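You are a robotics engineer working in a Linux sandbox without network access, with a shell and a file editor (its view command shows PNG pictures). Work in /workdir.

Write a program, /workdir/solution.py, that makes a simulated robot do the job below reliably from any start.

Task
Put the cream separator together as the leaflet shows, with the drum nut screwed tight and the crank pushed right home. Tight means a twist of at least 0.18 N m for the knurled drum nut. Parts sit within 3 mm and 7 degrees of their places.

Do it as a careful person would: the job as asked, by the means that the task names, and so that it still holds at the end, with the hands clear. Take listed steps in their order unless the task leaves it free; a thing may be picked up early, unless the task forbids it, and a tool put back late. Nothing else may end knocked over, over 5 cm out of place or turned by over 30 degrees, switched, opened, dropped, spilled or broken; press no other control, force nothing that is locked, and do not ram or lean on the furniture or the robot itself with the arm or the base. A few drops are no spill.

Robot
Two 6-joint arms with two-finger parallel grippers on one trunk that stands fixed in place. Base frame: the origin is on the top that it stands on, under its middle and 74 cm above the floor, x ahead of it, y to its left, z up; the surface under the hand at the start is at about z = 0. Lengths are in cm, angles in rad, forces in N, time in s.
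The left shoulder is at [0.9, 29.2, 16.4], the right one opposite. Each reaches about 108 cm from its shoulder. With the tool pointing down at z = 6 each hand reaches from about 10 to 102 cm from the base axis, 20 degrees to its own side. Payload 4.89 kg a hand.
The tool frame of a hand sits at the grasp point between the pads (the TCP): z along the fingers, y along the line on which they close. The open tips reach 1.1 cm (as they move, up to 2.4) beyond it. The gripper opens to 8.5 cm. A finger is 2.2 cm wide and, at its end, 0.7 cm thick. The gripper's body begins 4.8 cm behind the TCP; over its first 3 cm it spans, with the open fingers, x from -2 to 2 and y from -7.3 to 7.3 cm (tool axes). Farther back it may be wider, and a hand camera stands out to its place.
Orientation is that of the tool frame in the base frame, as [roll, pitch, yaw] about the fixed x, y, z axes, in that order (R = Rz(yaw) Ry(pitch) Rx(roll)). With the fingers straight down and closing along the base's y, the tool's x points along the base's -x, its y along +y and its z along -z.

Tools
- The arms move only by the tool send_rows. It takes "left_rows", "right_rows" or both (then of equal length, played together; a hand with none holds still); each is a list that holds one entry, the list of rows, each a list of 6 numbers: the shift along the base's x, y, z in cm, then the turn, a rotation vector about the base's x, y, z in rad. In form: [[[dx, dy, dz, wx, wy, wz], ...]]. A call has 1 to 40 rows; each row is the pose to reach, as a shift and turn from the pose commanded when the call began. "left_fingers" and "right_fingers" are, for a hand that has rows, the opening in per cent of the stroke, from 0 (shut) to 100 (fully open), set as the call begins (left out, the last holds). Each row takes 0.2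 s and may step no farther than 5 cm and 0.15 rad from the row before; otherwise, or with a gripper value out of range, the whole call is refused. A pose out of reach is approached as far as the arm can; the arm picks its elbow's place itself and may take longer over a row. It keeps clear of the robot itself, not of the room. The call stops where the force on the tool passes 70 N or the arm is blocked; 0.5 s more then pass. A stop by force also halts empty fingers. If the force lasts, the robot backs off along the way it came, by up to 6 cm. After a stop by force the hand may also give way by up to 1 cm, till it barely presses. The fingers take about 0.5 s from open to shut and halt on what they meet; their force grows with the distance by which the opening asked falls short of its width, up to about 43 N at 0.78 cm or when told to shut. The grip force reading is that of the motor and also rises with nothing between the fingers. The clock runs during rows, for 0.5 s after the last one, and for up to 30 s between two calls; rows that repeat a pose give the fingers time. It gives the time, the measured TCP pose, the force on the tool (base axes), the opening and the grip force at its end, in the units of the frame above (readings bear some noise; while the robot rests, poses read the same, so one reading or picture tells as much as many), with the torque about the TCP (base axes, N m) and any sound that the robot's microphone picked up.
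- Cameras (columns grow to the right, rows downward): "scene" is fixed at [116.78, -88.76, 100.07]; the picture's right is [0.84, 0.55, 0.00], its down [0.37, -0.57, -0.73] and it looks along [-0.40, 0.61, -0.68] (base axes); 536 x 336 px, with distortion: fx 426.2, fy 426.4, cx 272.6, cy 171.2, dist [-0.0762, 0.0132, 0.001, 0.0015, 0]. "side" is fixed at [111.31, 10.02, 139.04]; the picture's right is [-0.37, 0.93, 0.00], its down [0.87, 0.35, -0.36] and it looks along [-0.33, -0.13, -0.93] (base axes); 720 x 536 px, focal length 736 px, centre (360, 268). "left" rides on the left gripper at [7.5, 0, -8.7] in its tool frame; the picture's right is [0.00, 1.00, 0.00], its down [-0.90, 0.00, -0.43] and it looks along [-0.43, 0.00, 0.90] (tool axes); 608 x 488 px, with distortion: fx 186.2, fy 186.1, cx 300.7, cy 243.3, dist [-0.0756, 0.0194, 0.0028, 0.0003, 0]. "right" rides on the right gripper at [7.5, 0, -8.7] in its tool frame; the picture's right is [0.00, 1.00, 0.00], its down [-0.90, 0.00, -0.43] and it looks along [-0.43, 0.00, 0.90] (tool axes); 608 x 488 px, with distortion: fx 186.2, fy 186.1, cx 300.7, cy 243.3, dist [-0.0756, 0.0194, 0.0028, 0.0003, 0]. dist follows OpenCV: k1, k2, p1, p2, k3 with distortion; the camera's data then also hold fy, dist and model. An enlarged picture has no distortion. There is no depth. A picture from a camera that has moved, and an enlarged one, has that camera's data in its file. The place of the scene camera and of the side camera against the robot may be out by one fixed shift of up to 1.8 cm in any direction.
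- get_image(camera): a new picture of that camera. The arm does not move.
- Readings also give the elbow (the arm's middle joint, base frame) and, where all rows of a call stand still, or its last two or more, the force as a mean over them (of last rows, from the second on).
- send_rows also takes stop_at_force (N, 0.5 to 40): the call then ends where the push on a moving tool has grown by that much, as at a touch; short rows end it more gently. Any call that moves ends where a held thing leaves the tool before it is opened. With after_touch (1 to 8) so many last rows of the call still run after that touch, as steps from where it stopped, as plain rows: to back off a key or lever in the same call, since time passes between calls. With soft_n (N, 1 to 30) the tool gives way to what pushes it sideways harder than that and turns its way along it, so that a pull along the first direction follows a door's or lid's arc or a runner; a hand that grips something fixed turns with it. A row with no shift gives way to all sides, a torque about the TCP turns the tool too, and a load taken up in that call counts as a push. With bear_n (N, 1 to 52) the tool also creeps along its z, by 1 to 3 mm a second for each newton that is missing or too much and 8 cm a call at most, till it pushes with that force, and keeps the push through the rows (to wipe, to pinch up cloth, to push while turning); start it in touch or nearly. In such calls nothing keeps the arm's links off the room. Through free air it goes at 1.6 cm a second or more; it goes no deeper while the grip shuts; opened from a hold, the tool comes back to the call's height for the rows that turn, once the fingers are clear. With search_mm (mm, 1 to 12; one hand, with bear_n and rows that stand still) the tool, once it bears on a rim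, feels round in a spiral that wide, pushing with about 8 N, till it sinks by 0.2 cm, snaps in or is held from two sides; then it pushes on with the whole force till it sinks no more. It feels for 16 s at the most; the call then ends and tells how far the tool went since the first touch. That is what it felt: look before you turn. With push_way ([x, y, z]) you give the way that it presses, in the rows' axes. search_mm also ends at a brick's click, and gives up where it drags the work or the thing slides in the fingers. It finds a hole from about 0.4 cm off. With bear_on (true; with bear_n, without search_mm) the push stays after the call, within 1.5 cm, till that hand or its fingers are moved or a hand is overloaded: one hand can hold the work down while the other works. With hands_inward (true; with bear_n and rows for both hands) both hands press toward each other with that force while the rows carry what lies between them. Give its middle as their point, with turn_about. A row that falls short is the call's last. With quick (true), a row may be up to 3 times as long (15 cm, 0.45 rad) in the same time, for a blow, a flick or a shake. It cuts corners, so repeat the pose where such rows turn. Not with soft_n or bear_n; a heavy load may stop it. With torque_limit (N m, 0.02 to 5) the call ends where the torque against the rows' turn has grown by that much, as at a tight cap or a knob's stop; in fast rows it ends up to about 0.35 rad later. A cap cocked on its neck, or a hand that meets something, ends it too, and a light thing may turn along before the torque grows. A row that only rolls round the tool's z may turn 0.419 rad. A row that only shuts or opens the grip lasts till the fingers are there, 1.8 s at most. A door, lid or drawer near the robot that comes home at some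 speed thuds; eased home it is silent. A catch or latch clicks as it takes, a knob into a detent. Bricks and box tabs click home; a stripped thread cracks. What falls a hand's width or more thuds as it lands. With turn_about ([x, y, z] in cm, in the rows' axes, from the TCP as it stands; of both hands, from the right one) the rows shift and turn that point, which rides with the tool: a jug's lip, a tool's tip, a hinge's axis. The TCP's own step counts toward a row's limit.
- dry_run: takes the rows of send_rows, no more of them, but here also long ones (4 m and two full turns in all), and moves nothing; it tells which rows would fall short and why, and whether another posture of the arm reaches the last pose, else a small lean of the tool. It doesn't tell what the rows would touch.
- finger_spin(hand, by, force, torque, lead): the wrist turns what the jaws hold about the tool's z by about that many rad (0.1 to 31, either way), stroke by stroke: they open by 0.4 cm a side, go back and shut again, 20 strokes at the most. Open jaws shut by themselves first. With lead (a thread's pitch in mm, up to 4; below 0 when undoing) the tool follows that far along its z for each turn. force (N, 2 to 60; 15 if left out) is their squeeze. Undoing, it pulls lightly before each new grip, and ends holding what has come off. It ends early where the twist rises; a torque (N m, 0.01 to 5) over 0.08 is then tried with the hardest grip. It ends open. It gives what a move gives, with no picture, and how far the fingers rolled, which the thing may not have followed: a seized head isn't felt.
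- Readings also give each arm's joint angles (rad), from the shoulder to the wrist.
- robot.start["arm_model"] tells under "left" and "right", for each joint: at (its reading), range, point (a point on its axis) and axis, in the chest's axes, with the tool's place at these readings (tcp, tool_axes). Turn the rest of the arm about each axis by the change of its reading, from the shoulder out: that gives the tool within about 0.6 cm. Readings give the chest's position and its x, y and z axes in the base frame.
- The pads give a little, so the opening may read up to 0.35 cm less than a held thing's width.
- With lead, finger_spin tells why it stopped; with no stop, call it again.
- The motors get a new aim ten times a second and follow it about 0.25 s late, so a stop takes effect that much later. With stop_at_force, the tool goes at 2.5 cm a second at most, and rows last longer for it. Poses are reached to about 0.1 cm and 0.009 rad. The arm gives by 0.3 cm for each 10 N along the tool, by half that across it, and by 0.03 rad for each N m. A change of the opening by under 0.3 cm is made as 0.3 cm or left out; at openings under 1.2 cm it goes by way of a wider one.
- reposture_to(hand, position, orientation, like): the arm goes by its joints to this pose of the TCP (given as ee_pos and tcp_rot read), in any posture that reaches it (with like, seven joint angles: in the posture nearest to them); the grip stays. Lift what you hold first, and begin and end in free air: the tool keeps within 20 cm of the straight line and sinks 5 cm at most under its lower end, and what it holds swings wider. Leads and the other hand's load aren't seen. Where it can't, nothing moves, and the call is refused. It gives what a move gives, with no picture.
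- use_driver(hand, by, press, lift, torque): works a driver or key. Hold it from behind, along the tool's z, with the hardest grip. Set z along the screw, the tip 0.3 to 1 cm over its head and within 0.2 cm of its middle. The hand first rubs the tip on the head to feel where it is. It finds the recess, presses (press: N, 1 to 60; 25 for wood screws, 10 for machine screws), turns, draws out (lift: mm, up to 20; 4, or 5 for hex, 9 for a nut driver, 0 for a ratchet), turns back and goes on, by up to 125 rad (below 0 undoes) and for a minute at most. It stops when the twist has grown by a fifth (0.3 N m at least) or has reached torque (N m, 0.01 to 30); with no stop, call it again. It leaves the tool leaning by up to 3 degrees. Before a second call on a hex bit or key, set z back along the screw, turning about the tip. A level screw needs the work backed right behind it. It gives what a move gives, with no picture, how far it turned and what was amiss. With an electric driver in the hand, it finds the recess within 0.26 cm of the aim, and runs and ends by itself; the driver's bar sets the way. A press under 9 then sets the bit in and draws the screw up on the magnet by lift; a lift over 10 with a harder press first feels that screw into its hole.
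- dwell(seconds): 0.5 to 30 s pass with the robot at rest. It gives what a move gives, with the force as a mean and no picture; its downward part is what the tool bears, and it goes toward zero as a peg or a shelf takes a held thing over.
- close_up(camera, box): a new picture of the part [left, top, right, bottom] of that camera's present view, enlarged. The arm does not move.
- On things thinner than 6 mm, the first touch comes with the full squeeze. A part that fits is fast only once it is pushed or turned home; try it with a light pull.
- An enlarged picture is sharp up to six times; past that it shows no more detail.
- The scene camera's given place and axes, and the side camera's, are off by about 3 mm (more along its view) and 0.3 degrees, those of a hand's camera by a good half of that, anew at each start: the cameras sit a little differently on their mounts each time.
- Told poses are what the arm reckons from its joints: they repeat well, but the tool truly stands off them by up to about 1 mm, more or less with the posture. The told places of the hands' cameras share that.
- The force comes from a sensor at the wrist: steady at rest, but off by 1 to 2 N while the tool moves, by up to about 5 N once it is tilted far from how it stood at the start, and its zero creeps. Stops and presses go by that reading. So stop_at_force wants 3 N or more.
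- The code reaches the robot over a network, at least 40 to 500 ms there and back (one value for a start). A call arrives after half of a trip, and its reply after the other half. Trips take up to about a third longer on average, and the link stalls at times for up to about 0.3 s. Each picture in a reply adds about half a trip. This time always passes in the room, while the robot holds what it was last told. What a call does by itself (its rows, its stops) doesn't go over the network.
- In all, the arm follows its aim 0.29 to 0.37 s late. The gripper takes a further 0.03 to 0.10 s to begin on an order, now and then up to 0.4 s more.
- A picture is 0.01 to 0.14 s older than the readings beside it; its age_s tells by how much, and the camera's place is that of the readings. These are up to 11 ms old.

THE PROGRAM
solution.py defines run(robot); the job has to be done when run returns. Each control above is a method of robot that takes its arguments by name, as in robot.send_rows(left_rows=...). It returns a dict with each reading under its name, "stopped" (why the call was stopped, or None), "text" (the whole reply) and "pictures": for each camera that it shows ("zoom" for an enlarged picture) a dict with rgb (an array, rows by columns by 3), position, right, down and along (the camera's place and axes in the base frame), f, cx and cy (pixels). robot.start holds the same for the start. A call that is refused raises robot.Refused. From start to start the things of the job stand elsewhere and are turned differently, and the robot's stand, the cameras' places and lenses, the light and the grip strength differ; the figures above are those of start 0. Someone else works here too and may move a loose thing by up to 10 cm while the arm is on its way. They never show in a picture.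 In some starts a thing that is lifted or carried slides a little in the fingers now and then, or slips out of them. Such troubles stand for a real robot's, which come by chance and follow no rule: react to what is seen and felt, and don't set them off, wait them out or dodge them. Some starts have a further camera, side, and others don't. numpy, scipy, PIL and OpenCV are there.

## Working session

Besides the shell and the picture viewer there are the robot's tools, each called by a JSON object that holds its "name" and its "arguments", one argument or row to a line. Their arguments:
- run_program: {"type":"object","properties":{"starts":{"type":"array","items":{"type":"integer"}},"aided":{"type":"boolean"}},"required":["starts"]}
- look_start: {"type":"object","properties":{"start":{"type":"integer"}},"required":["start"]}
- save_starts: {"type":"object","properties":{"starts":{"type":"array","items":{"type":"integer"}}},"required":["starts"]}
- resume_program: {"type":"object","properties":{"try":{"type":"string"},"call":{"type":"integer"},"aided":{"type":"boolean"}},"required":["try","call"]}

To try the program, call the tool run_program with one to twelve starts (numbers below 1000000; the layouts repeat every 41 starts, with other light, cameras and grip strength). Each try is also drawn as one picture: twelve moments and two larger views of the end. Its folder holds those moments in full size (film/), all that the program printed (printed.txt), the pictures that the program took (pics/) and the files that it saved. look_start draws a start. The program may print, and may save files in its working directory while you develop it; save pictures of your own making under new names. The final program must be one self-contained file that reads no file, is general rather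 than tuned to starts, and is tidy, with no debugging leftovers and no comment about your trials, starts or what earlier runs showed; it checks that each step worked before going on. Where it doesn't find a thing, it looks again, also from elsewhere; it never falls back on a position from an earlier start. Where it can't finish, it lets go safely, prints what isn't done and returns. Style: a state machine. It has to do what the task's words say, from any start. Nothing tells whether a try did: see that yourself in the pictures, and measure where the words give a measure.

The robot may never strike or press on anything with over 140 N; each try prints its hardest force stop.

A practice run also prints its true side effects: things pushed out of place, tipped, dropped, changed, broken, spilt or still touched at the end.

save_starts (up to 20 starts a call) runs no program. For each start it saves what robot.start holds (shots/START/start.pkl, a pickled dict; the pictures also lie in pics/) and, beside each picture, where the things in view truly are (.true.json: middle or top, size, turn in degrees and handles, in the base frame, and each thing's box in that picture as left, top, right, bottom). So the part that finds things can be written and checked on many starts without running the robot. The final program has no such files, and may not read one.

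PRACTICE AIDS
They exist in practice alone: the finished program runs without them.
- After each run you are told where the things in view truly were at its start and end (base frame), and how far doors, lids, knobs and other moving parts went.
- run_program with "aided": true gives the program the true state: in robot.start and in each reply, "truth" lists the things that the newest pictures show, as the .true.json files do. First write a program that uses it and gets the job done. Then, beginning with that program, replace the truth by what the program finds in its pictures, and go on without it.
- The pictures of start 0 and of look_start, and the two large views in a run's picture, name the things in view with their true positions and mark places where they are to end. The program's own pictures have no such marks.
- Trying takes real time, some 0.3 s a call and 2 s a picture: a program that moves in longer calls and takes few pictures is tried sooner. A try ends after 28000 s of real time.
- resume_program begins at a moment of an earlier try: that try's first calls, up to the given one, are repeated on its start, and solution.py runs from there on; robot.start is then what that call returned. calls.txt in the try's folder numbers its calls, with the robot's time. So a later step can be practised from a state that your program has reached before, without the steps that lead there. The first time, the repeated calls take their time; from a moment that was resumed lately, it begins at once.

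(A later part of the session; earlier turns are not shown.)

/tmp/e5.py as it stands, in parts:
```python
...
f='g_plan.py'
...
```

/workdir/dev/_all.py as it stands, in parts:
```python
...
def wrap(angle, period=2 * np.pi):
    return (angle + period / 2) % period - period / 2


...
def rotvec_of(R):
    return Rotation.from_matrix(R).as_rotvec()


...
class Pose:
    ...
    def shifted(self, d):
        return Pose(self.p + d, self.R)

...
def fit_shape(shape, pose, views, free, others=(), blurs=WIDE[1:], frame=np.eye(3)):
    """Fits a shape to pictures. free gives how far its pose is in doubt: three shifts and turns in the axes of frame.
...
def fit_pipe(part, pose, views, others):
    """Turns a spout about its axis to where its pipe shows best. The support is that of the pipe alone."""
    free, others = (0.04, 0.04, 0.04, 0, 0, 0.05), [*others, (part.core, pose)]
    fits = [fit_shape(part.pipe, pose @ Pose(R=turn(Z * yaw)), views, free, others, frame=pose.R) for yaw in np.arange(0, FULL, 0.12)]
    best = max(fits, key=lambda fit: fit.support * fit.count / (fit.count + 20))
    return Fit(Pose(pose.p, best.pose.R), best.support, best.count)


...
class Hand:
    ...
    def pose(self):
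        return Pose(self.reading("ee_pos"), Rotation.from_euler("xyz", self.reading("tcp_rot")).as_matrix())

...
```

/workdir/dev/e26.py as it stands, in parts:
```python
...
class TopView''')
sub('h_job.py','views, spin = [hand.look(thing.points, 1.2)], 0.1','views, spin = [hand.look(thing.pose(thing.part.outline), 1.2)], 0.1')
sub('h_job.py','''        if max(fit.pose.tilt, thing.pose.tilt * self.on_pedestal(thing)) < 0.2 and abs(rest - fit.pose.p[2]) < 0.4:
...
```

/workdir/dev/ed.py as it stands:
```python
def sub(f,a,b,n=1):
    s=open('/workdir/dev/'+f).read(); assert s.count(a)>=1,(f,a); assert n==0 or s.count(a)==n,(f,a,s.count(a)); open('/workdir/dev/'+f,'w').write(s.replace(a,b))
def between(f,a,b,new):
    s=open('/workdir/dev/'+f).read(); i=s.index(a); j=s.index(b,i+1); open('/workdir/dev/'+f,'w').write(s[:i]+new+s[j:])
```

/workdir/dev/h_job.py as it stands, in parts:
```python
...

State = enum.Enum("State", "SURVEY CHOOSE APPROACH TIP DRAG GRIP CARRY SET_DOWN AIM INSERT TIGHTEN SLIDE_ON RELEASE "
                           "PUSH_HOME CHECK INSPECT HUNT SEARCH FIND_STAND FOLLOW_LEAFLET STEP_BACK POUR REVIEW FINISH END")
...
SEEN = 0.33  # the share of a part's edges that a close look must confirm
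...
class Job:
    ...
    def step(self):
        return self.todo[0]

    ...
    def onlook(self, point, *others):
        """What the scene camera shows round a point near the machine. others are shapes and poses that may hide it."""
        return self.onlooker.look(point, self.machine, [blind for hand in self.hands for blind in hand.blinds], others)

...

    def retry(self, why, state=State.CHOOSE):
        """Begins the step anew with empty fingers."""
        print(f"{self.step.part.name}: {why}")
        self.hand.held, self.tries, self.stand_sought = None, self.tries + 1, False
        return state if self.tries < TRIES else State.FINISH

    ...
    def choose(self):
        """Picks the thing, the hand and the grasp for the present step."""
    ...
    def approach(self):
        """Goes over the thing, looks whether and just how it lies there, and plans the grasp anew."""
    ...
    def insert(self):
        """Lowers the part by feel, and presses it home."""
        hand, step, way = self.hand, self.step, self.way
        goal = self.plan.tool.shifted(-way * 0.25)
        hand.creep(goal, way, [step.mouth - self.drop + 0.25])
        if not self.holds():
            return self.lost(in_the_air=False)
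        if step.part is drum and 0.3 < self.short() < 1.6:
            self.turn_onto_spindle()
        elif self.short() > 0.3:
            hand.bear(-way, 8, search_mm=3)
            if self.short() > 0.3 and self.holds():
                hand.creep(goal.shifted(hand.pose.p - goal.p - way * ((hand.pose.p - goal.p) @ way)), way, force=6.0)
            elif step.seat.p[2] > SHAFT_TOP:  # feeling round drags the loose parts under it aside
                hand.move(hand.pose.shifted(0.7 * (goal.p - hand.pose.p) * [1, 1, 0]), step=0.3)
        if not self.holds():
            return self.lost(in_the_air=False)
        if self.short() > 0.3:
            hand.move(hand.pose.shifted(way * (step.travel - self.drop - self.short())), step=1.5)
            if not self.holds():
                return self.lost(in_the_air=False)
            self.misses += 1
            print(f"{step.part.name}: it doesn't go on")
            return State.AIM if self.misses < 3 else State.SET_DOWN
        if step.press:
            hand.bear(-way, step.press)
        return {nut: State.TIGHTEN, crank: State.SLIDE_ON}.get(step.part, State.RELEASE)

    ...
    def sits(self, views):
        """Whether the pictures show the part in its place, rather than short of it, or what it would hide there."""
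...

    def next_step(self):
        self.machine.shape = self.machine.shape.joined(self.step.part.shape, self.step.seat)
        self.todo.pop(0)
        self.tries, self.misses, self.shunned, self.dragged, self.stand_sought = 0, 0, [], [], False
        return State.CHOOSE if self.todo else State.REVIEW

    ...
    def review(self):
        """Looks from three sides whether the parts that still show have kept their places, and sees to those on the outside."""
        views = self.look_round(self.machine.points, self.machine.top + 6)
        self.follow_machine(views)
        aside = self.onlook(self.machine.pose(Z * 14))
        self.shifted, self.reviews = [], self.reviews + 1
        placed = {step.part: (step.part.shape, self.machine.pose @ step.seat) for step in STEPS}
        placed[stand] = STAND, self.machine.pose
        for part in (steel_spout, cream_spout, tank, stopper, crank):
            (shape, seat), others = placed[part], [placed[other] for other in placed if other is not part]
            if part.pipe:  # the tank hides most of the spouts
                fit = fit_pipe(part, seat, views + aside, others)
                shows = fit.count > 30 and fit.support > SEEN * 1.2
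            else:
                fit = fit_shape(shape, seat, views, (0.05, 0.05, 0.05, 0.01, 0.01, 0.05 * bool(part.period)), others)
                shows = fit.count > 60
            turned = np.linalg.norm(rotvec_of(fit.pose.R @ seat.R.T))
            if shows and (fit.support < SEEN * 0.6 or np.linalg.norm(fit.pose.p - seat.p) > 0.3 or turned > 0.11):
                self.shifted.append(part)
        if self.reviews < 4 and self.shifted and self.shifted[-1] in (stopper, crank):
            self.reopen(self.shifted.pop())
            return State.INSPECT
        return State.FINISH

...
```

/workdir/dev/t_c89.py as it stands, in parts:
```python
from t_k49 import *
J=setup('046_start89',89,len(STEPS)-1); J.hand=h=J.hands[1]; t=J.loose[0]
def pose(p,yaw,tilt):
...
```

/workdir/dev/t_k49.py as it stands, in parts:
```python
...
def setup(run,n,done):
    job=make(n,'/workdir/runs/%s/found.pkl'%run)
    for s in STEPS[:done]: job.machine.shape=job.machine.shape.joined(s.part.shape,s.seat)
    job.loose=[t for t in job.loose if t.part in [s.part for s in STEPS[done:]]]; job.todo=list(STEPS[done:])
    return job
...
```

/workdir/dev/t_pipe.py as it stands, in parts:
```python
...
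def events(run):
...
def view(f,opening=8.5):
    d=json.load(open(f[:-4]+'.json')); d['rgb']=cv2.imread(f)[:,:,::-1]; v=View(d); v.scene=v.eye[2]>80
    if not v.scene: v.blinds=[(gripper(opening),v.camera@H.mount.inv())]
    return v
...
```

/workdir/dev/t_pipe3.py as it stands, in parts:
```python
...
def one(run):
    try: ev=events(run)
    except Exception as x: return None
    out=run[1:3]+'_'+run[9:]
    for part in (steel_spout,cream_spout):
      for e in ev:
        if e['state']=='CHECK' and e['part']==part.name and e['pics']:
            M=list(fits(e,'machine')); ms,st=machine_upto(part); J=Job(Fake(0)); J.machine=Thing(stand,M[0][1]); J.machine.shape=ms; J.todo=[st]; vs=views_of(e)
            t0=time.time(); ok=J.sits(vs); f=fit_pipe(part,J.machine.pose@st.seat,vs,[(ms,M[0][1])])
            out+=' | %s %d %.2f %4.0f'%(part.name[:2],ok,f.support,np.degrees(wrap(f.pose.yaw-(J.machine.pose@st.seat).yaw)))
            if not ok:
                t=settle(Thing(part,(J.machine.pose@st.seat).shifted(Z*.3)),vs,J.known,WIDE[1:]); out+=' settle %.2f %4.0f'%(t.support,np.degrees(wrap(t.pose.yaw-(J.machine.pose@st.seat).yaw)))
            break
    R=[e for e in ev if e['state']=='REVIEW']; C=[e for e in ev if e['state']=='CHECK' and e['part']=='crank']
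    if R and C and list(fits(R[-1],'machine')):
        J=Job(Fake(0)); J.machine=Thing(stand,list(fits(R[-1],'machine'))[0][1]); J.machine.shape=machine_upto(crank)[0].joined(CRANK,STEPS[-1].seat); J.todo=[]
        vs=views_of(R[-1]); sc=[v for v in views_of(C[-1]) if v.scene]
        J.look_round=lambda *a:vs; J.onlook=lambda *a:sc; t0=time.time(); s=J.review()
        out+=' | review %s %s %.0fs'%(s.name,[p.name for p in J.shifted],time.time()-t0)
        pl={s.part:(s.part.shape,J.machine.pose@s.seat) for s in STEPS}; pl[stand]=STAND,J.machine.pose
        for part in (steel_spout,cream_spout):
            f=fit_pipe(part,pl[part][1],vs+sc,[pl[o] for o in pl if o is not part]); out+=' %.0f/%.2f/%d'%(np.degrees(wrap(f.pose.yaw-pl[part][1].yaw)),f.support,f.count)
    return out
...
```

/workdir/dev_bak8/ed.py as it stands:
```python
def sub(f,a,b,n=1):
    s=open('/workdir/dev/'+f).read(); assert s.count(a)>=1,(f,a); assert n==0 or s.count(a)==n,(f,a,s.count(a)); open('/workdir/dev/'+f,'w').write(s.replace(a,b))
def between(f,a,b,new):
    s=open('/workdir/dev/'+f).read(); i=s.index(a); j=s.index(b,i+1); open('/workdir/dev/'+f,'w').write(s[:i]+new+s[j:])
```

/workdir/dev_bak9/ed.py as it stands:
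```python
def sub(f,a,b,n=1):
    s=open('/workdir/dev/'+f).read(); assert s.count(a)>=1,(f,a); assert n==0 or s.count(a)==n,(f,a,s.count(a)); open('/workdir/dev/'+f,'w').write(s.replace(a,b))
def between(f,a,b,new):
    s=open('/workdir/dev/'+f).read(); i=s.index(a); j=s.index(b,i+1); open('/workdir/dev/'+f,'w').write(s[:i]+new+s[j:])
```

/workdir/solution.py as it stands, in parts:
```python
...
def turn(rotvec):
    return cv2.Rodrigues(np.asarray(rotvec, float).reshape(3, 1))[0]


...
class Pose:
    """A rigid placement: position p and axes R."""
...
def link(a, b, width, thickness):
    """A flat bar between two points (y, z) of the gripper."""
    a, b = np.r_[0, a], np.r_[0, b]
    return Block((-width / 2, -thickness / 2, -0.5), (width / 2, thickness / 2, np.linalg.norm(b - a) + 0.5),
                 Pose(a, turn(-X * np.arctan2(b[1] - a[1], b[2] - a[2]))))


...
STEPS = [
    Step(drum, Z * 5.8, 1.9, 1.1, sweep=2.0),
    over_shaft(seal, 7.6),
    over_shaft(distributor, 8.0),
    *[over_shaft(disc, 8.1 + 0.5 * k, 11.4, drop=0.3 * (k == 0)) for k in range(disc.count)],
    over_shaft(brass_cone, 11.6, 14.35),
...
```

```bash
cd /workdir/dev; python3 - <<'E'
from ed import *
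between('h_job.py','''            if part.pipe:  # the tank hides''','''                self.shifted.append(part)''','''            free = (0.05, 0.05, 0.05, 0.01, 0.01, 0.05 * bool(part.period))
            fit = fit_shape(part.pipe or shape, seat, views, free, others + [(part.core, seat)] * bool(part.pipe))
            shift, turned = np.linalg.norm(fit.pose.p - seat.p), np.linalg.norm(rotvec_of(fit.pose.R @ seat.R.T))
            if fit.count > (25 if part.pipe else 60) and (fit.support < SEEN * 0.5 or shift > 0.3 or turned > 0.11):
''')
sub('h_job.py','aside = self.onlook(self.machine.pose(Z * 14))','views += self.onlook(self.machine.pose(Z * 14))')
s=open('t_pipe3.py').read()
s=s.replace("""t0=time.time(); ok=J.sits(vs); f=fit_pipe(part,J.machine.pose@st.seat,vs,[(ms,M[0][1])])
            out+=' | %s %d %.2f %4.0f'%(part.name[:2],ok,f.support,np.degrees(wrap(f.pose.yaw-(J.machine.pose@st.seat).yaw)))
            if not ok:""","""ok=J.sits(vs); pp,part.pipe=part.pipe,None; old=J.sits(vs); part.pipe=pp
            out+=' | %s new %d old %d'%(part.name[:2],ok,old)
            if 0:""")
s=s.replace("""f=fit_pipe(part,pl[part][1],vs+sc,[pl[o] for o in pl if o is not part]);""","""f=fit_shape(part.pipe,pl[part][1],vs,(.05,.05,.05,.01,.01,.05),[pl[o] for o in pl if o is not part]+[(part.core,pl[part][1])]);""")
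open('t_pipe3.py','w').write(s)
E
time timeout 570 python3 t_pipe3.py 2>&1 | tail -50
```

```text
42_42 | st new 0 old 0 | cr new 1 old 1 | review INSPECT [] 2s -2/0.54/10 0/0.71/32
42_46 | st new 0 old 0 | cr new 1 old 1
42_50 | st new 0 old 0 | cr new 0 old 0 | review FINISH [] 2s 0/0.00/16 2/0.55/64
42_51
42_53 | st new 1 old 1 | cr new 1 old 1 | review FINISH [] 2s -1/0.46/15 -1/0.39/37
42_54
42_56
42_57 | st new 1 old 1 | cr new 0 old 0 | review FINISH [] 2s 1/0.61/12 2/0.83/29
42_58
42_59 | st new 1 old 1 | cr new 1 old 1 | review FINISH [] 2s 2/0.38/7 1/0.59/32
44_43 | st new 0 old 1 | cr new 1 old 1 | review FINISH ['tank'] 2s -1/0.06/8 0/0.36/45
44_45 | st new 1 old 1 | cr new 1 old 1 | review FINISH [] 2s -3/0.28/24 3/0.35/64
44_47 | st new 1 old 1 | cr new 1 old 1 | review FINISH [] 2s 0/0.47/30 -2/0.41/77
44_49 | st new 1 old 1 | cr new 1 old 1 | review INSPECT ['tank'] 2s 0/0.55/6 -1/0.66/33
44_52 | st new 1 old 1 | cr new 1 old 1 | review FINISH [] 2s -1/0.49/23 -0/0.80/38
44_54 | st new 0 old 0 | cr new 0 old 0 | review FINISH [] 2s -0/0.36/34 -2/0.39/76
44_55 | st new 1 old 1 | cr new 1 old 1 | review FINISH [] 2s -2/0.58/15 -1/0.78/37
44_56 | st new 0 old 0 | cr new 1 old 1 | review FINISH [] 2s -0/0.63/12 0/0.66/61
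44_60 | st new 0 old 0 | cr new 0 old 0 | review FINISH [] 2s 0/0.54/15 -0/0.46/37
44_63 | st new 1 old 1 | cr new 1 old 1 | review FINISH [] 2s 0/0.65/9 0/0.59/44
45_64 | st new 1 old 1 | cr new 1 old 1 | review FINISH [] 2s 0/0.00/0 0/0.72/28
45_65 | st new 1 old 1 | cr new 1 old 1 | review FINISH [] 2s -2/0.43/13 -0/0.73/37
45_67 | st new 1 old 1 | cr new 1 old 1 | review FINISH [] 2s 0/0.43/40 -0/0.69/59
45_68 | st new 0 old 0 | cr new 0 old 0 | review FINISH [] 2s -2/0.39/37 0/0.56/44
45_70 | st new 0 old 0 | cr new 0 old 0
45_71 | st new 1 old 1 | cr new 1 old 1 | review FINISH [] 2s 1/0.72/18 3/0.69/71
45_73 | st new 1 old 1 | cr new 1 old 1 | review FINISH [] 2s 2/0.65/39 -0/0.66/63
45_74 | st new 1 old 1 | cr new 1 old 1 | review FINISH [] 2s 1/0.55/11 0/0.52/31
45_76 | st new 1 old 1 | cr new 0 old 1 | review FINISH ['cream spout'] 2s -3/0.38/13 -0/0.00/36
45_77 | st new 0 old 1 | cr new 1 old 1 | review FINISH ['steel spout'] 2s 0/0.12/40 -0/0.64/57
46_78 | st new 1 old 1 | cr new 1 old 1 | review FINISH [] 2s 0/0.00/6 0/0.67/31
46_79 | st new 0 old 1 | cr new 1 old 1 | review FINISH [] 2s -1/0.03/13 3/0.65/38
46_80 | st new 1 old 1 | cr new 0 old 0 | review FINISH [] 2s -0/0.38/31 1/0.59/77
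46_82 | st new 1 old 1 | cr new 1 old 1 | review FINISH [] 2s 1/0.34/6 0/0.51/42
46_83 | st new 0 old 0 | cr new 0 old 0 | review FINISH [] 2s 0/0.49/8 -0/0.80/32
46_85 | st new 1 old 1 | cr new 1 old 1 | review FINISH [] 2s 0/0.00/0 1/0.58/32
46_87 | st new 0 old 0 | cr new 0 old 0 | review FINISH [] 2s -0/0.00/13 -0/0.25/39
46_89 | st new 0 old 1 | cr new 1 old 1 | review FINISH [] 2s -1/0.05/15 -1/0.41/38
46_91 | st new 0 old 1 | cr new 1 old 1 | review FINISH [] 2s -0/0.00/11 2/0.79/28
46_93 | st new 0 old 1 | cr new 1 old 1 | review FINISH [] 2s 0/0.07/8 -3/0.20/39
real	3m0.923s
user	5m56.709s
sys	0m0.572s
```

```bash
cd /workdir/dev; python3 - <<'E'
from ed import *
sub('h_job.py','''    def retry(self, why''','''    def tell(self, news):
        print(f"{self.link.last['clock']:.0f} s, {self.step.part.name}: {news}")

    def retry(self, why''')
sub('h_job.py','print(f"{self.step.part.name}: {why}")','self.tell(why)')
sub('h_job.py','''print(f"{step.part.name}: it doesn't go on")''','''self.tell("it doesn't go on")''')
sub('h_job.py','''    def next_step(self):
''','''    def next_step(self):
        self.tell("in place")
''')
E
grep -n "clock" z_dev.py e_hand.py | cut -c1-120 | head -3
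cat > t_pipe4.py <<'E'
from t_pipe2 import *
from t_k49 import setup
for run,n in (('046_start79',79),('046_start91',91),('046_start89',89),('046_start93',93),('046_start87',87)):
    ev=events(run); e=[e for e in ev if e['state']=='APPROACH' and e['part']=='steel spout'][0]
    J=setup(run,n,[s.part for s in STEPS].index(steel_spout)); t0=time.time()
    assert J.choose() is State.APPROACH; t=J.target; y0=t.pose.yaw; vs=iter([view(p) for p in e['pics']]*2); J.hand.look=lambda *a:next(vs)
    s=J.approach(); print(run,len(e['pics']),s,np.degrees(wrap(t.pose.yaw-y0)).round(),t.pose.p.round(2),round(t.pose.tilt,3),J.plan.cost,J.log,round(time.time()-t0))
J=setup('046_start89',89,len(STEPS)-1); J.hand=h=J.hands[1]; t=J.loose[0]
def pose(p,yaw,tilt):
    R=turn(-Y*np.radians(tilt)); R0=Pose(R=R); return Pose(p,turn(Z*(np.radians(yaw)-R0.yaw))@R)
t.pose=pose([44.49,-6.01,1.13],-61,72.8); J.choose(); print(J.plan.cost)
def m(t): t.pose=pose([44.49,-5.94,1.15],-62,72.1); return True
J.measure=m; print(J.approach(),J.plan.cost); J.tell('x'); print(J.next_step())
E
timeout 500 python3 t_pipe4.py; ./mk.sh; wc /workdir/solution.py; python3 -m pyflakes /workdir/solution.py; grep -n -i "trial\|earlier\|debug\|start [0-9]\|todo:\|truth\|open(\|pickle" /workdir/solution.py | cut -c1-150; head -32 /workdir/solution.py
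```

```text
z_dev.py:33:    notes=[l[:230] for l in r['text'].split('\n') if not l.startswith(('clock','left_','right_','chest','sto
z_dev.py:42:        print('%s %s %s t=%.0f c%d'%(name.upper(),self.step.part.name if self.todo else '',self.hand.side,se
046_start79 2 State.GRIP 170.0 [68.76 39.89  1.02] 0.008 0.3988471284897389 [] 13
046_start91 2 State.GRIP -126.0 [73.47 40.01  0.54] 0.126 0.5461363399064483 [] 5
046_start89 2 State.GRIP 72.0 [72.44 38.41  0.91] 0.01 0.5861607134647682 [] 12
046_start93 2 State.GRIP -91.0 [66.43 43.61  0.91] 0.025 2.8894433886861677 [] 13
0 s, steel spout: it isn't where it was
046_start87 2 State.HUNT -170.0 [63.87 39.75  0.83] 0.007 1.1477256643051512 [] 13
3.6500930474449302
State.GRIP 3.4568754658839356
0 s, crank: x
0 s, crank: in place
State.REVIEW
  2543  16679 135743 /workdir/solution.py
2402:    def reopen(self, part):
2407:            if step not in self.todo:
2488:        self.reopen(chamber)
2525:            self.reopen(self.shifted.pop())
"""Puts the cream separator together as its leaflet shows.

Lengths are in cm, angles in rad, forces in N, all in the robot's base frame.
"""
import copy
import enum
import functools
import heapq
import itertools

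import cv2
import numpy as np
from scipy.spatial import ConvexHull, cKDTree
from scipy.spatial.transform import Rotation

# ---------------------------------------------------------------- geometry

X, Y, Z = np.eye(3)
DOWN = np.diag([-1.0, 1.0, -1.0])  # the tool's axes with the fingers straight down


def unit(v):
    v = np.asarray(v, float)
    return v / np.maximum(np.linalg.norm(v, axis=-1, keepdims=True), 1e-12)


def wrap(angle, period=2 * np.pi):
    return (angle + period / 2) % period - period / 2


def heading(v):
    return float(np.arctan2(v[1], v[0]))
python3.13: No module named pyflakes
```

```bash
cd /workdir/dev; ls; wc -l *.py | tail -40
```

```text
_all.py
a_geom.py
b_parts.py
b_table.py
c_vis.py
d_arm.py
e1.py
e10.py
e11.py
e12.py
e13.py
e14.py
e15.py
e16.py
e17.py
e18.py
e19.py
e2.py
e20.py
e21.py
e22.py
e23.py
e24.py
e25.py
e26.py
e3.py
e4.py
e5.py
e6.py
e7.py
e8.py
e9.py
e_fix1.py
e_fix2.py
e_fix3.py
e_fix4.py
e_fix5.py
e_hand.py
ed.py
f_find.py
fl.sh
g_leaf.py
g_more.py
g_parts.py
g_plan.py
g_stand.py
geofit.py
h_job.py
lg.sh
lib0.py
mk.sh
ortho.py
t1.py
t_anchor.py
t_arm.py
t_armov.py
t_bias.py
t_brush.py
t_c70.py
t_c70b.py
t_c76.py
t_c89.py
t_crank.py
t_crank2.py
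t_det.py
t_det2.py
t_drum.py
t_fix.py
t_k47.py
t_k49.py
t_leaf.py
t_lean.py
t_loc0.py
t_mem.py
t_mos.py
t_mos2.py
t_n53.py
t_nr.py
t_panel.py
t_pipe.py
t_pipe2.py
t_pipe3.py
t_pipe4.py
t_plan.py
t_pour.py
t_push.py
t_rep.py
t_route.py
t_s2.py
t_seat.py
t_slide.py
t_st58.py
t_stat.py
t_tab.py
t_tilt.py
t_v.py
t_w10.py
t_w42.py
t_w9.py
t_why.py
t_x.py
top.sh
ut.py
x_lib.py
y_k.py
y_pour.py
y_seat.py
y_skip.py
y_touch.py
y_tq.py
z_dev.py
    14 t_lean.py
     9 t_loc0.py
    13 t_mem.py
    11 t_mos.py
    15 t_mos2.py
    18 t_n53.py
    15 t_nr.py
    21 t_panel.py
    53 t_pipe.py
    39 t_pipe2.py
    29 t_pipe3.py
    13 t_pipe4.py
    64 t_plan.py
    24 t_pour.py
     8 t_push.py
    11 t_rep.py
    26 t_route.py
    12 t_s2.py
    19 t_seat.py
    12 t_slide.py
    17 t_st58.py
    14 t_stat.py
    17 t_tab.py
    13 t_tilt.py
    24 t_v.py
    26 t_w10.py
     9 t_w42.py
    14 t_w9.py
    31 t_why.py
     8 t_x.py
    42 ut.py
    74 x_lib.py
     1 y_k.py
     7 y_pour.py
    18 y_seat.py
     5 y_skip.py
    25 y_touch.py
    17 y_tq.py
    95 z_dev.py
  7839 total
```

```bash
cd /workdir/dev; grep -n "def \|^class " f_find.py; grep -n "pipe\|piped" *.py | grep -v "^t_\|^e2" | head -60
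```

```text
14:class TopView(View):
17:    def __init__(self, views, height=0.0, area=None, scale=14.0):
41:    def evidence(self):
59:    def without(self, things):
72:    def unexplained(self, things):
89:    def bins(self, points, ways):
94:    def scores(self, shape, pose, xs, ys):
112:def resting(shape, R, level=0.0):
117:def turns(part, tilts, rolls=(0.0,)):
130:def any_turn(part):
136:def scan(part, views, area, axes, levels):
171:def colour_fits(part, pose, views):
191:def stands_out(shape, pose, views):
202:def floor_under(points, things, margin):
212:class Thing:
215:    def __init__(self, part, pose, support=1.0):
219:    def middle(self):
223:    def points(self):
227:    def bottom(self):
231:    def top(self):
234:    def sunk(self, known, margin):
239:    def footprint(self):
243:def best_turn(part, pose, views):
249:def fit_pipe(part, pose, views, others):
257:def refine(part, pose, views, free=ANY_WAY):
267:def candidates(wanted, views, area, taken, yaws):
282:def best_of(things, wanted, taken, support):
296:def find(wanted, sights, taken=(), rounds=((0.5, ()), (0.33, ()))):
312:def beside(thing, known):
318:def settle(thing, views, known, blurs=None):
337:def locate(part, sights, area, known):
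_all.py:409:    its pipe alone. outline takes in the part, with its pipe turned any way.
_all.py:413:                 period=0.0, cored=False, piped=False):
_all.py:416:        self.core = Shape(shape.pieces[0]) if cored or piped else None
_all.py:417:        self.pipe = Shape(*shape.pieces[1:]) if piped else None
_all.py:418:        self.outline = np.vstack([shape.hull @ turn(Z * np.pi * k / 6) for k in range(12 if piped else 1)])
_all.py:465:steel_spout = Part("steel spout", STEEL_SPOUT, rights=50, period=FULL, piped=True, grips=[
_all.py:467:cream_spout = Part("cream spout", CREAM_SPOUT, rights=50, period=FULL, piped=True, grips=[
_all.py:956:def fit_pipe(part, pose, views, others):
_all.py:957:    """Turns a spout about its axis to where its pipe shows best. The support is that of the pipe alone."""
_all.py:959:    fits = [fit_shape(part.pipe, pose @ Pose(R=turn(Z * yaw)), views, free, others, frame=pose.R) for yaw in np.arange(0, FULL, 0.12)]
_all.py:1030:    if thing.part.pipe and fit.support > 0.25:
_all.py:1031:        fit = fit_shape(thing.shape, fit_pipe(thing.part, fit.pose, views, task[-1]).pose, views, SETTLED, task[-1], blurs or WIDE[1:])
_all.py:1974:        if tilt < 0.2 and abs(rest - fit.pose.p[2]) < 0.4 and not thing.part.pipe:
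_all.py:1990:        if thing.part.pipe:
_all.py:1991:            fit = fit_shape(thing.shape, fit_pipe(thing.part, fit.pose, views, others).pose, views, SETTLED, others)
_all.py:2398:        pipe = fit_pipe(step.part, fit.pose, views, others) if step.part.pipe else fit
_all.py:2400:        return (fit.support > max(SEEN * 0.8, hidden) and np.linalg.norm(fit.pose.p - seat.p) < 0.28 and pipe.support > SEEN * 0.6
_all.py:2401:                and np.linalg.norm(rotvec_of(pipe.pose.R @ seat.R.T)) < 0.1 and (self.tight or step.part is not nut))
_all.py:2528:            fit = fit_shape(part.pipe or shape, seat, views, free, others + [(part.core, seat)] * bool(part.pipe))
_all.py:2530:            if fit.count > (25 if part.pipe else 60) and (fit.support < SEEN * 0.5 or shift > 0.3 or turned > 0.11):
b_table.py:41:    its pipe alone. outline takes in the part, with its pipe turned any way.
b_table.py:45:                 period=0.0, cored=False, piped=False):
b_table.py:48:        self.core = Shape(shape.pieces[0]) if cored or piped else None
b_table.py:49:        self.pipe = Shape(*shape.pieces[1:]) if piped else None
b_table.py:50:        self.outline = np.vstack([shape.hull @ turn(Z * np.pi * k / 6) for k in range(12 if piped else 1)])
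b_table.py:97:steel_spout = Part("steel spout", STEEL_SPOUT, rights=50, period=FULL, piped=True, grips=[
b_table.py:99:cream_spout = Part("cream spout", CREAM_SPOUT, rights=50, period=FULL, piped=True, grips=[
f_find.py:249:def fit_pipe(part, pose, views, others):
f_find.py:250:    """Turns a spout about its axis to where its pipe shows best. The support is that of the pipe alone."""
f_find.py:252:    fits = [fit_shape(part.pipe, pose @ Pose(R=turn(Z * yaw)), views, free, others, frame=pose.R) for yaw in np.arange(0, FULL, 0.12)]
f_find.py:323:    if thing.part.pipe and fit.support > 0.25:
f_find.py:324:        fit = fit_shape(thing.shape, fit_pipe(thing.part, fit.pose, views, task[-1]).pose, views, SETTLED, task[-1], blurs or WIDE[1:])
h_job.py:253:        if tilt < 0.2 and abs(rest - fit.pose.p[2]) < 0.4 and not thing.part.pipe:
h_job.py:269:        if thing.part.pipe:
h_job.py:270:            fit = fit_shape(thing.shape, fit_pipe(thing.part, fit.pose, views, others).pose, views, SETTLED, others)
h_job.py:677:        pipe = fit_pipe(step.part, fit.pose, views, others) if step.part.pipe else fit
h_job.py:679:        return (fit.support > max(SEEN * 0.8, hidden) and np.linalg.norm(fit.pose.p - seat.p) < 0.28 and pipe.support > SEEN * 0.6
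h_job.py:680:                and np.linalg.norm(rotvec_of(pipe.pose.R @ seat.R.T)) < 0.1 and (self.tight or step.part is not nut))
h_job.py:807:            fit = fit_shape(part.pipe or shape, seat, views, free, others + [(part.core, seat)] * bool(part.pipe))
h_job.py:809:            if fit.count > (25 if part.pipe else 60) and (fit.support < SEEN * 0.5 or shift > 0.3 or turned > 0.11):
```

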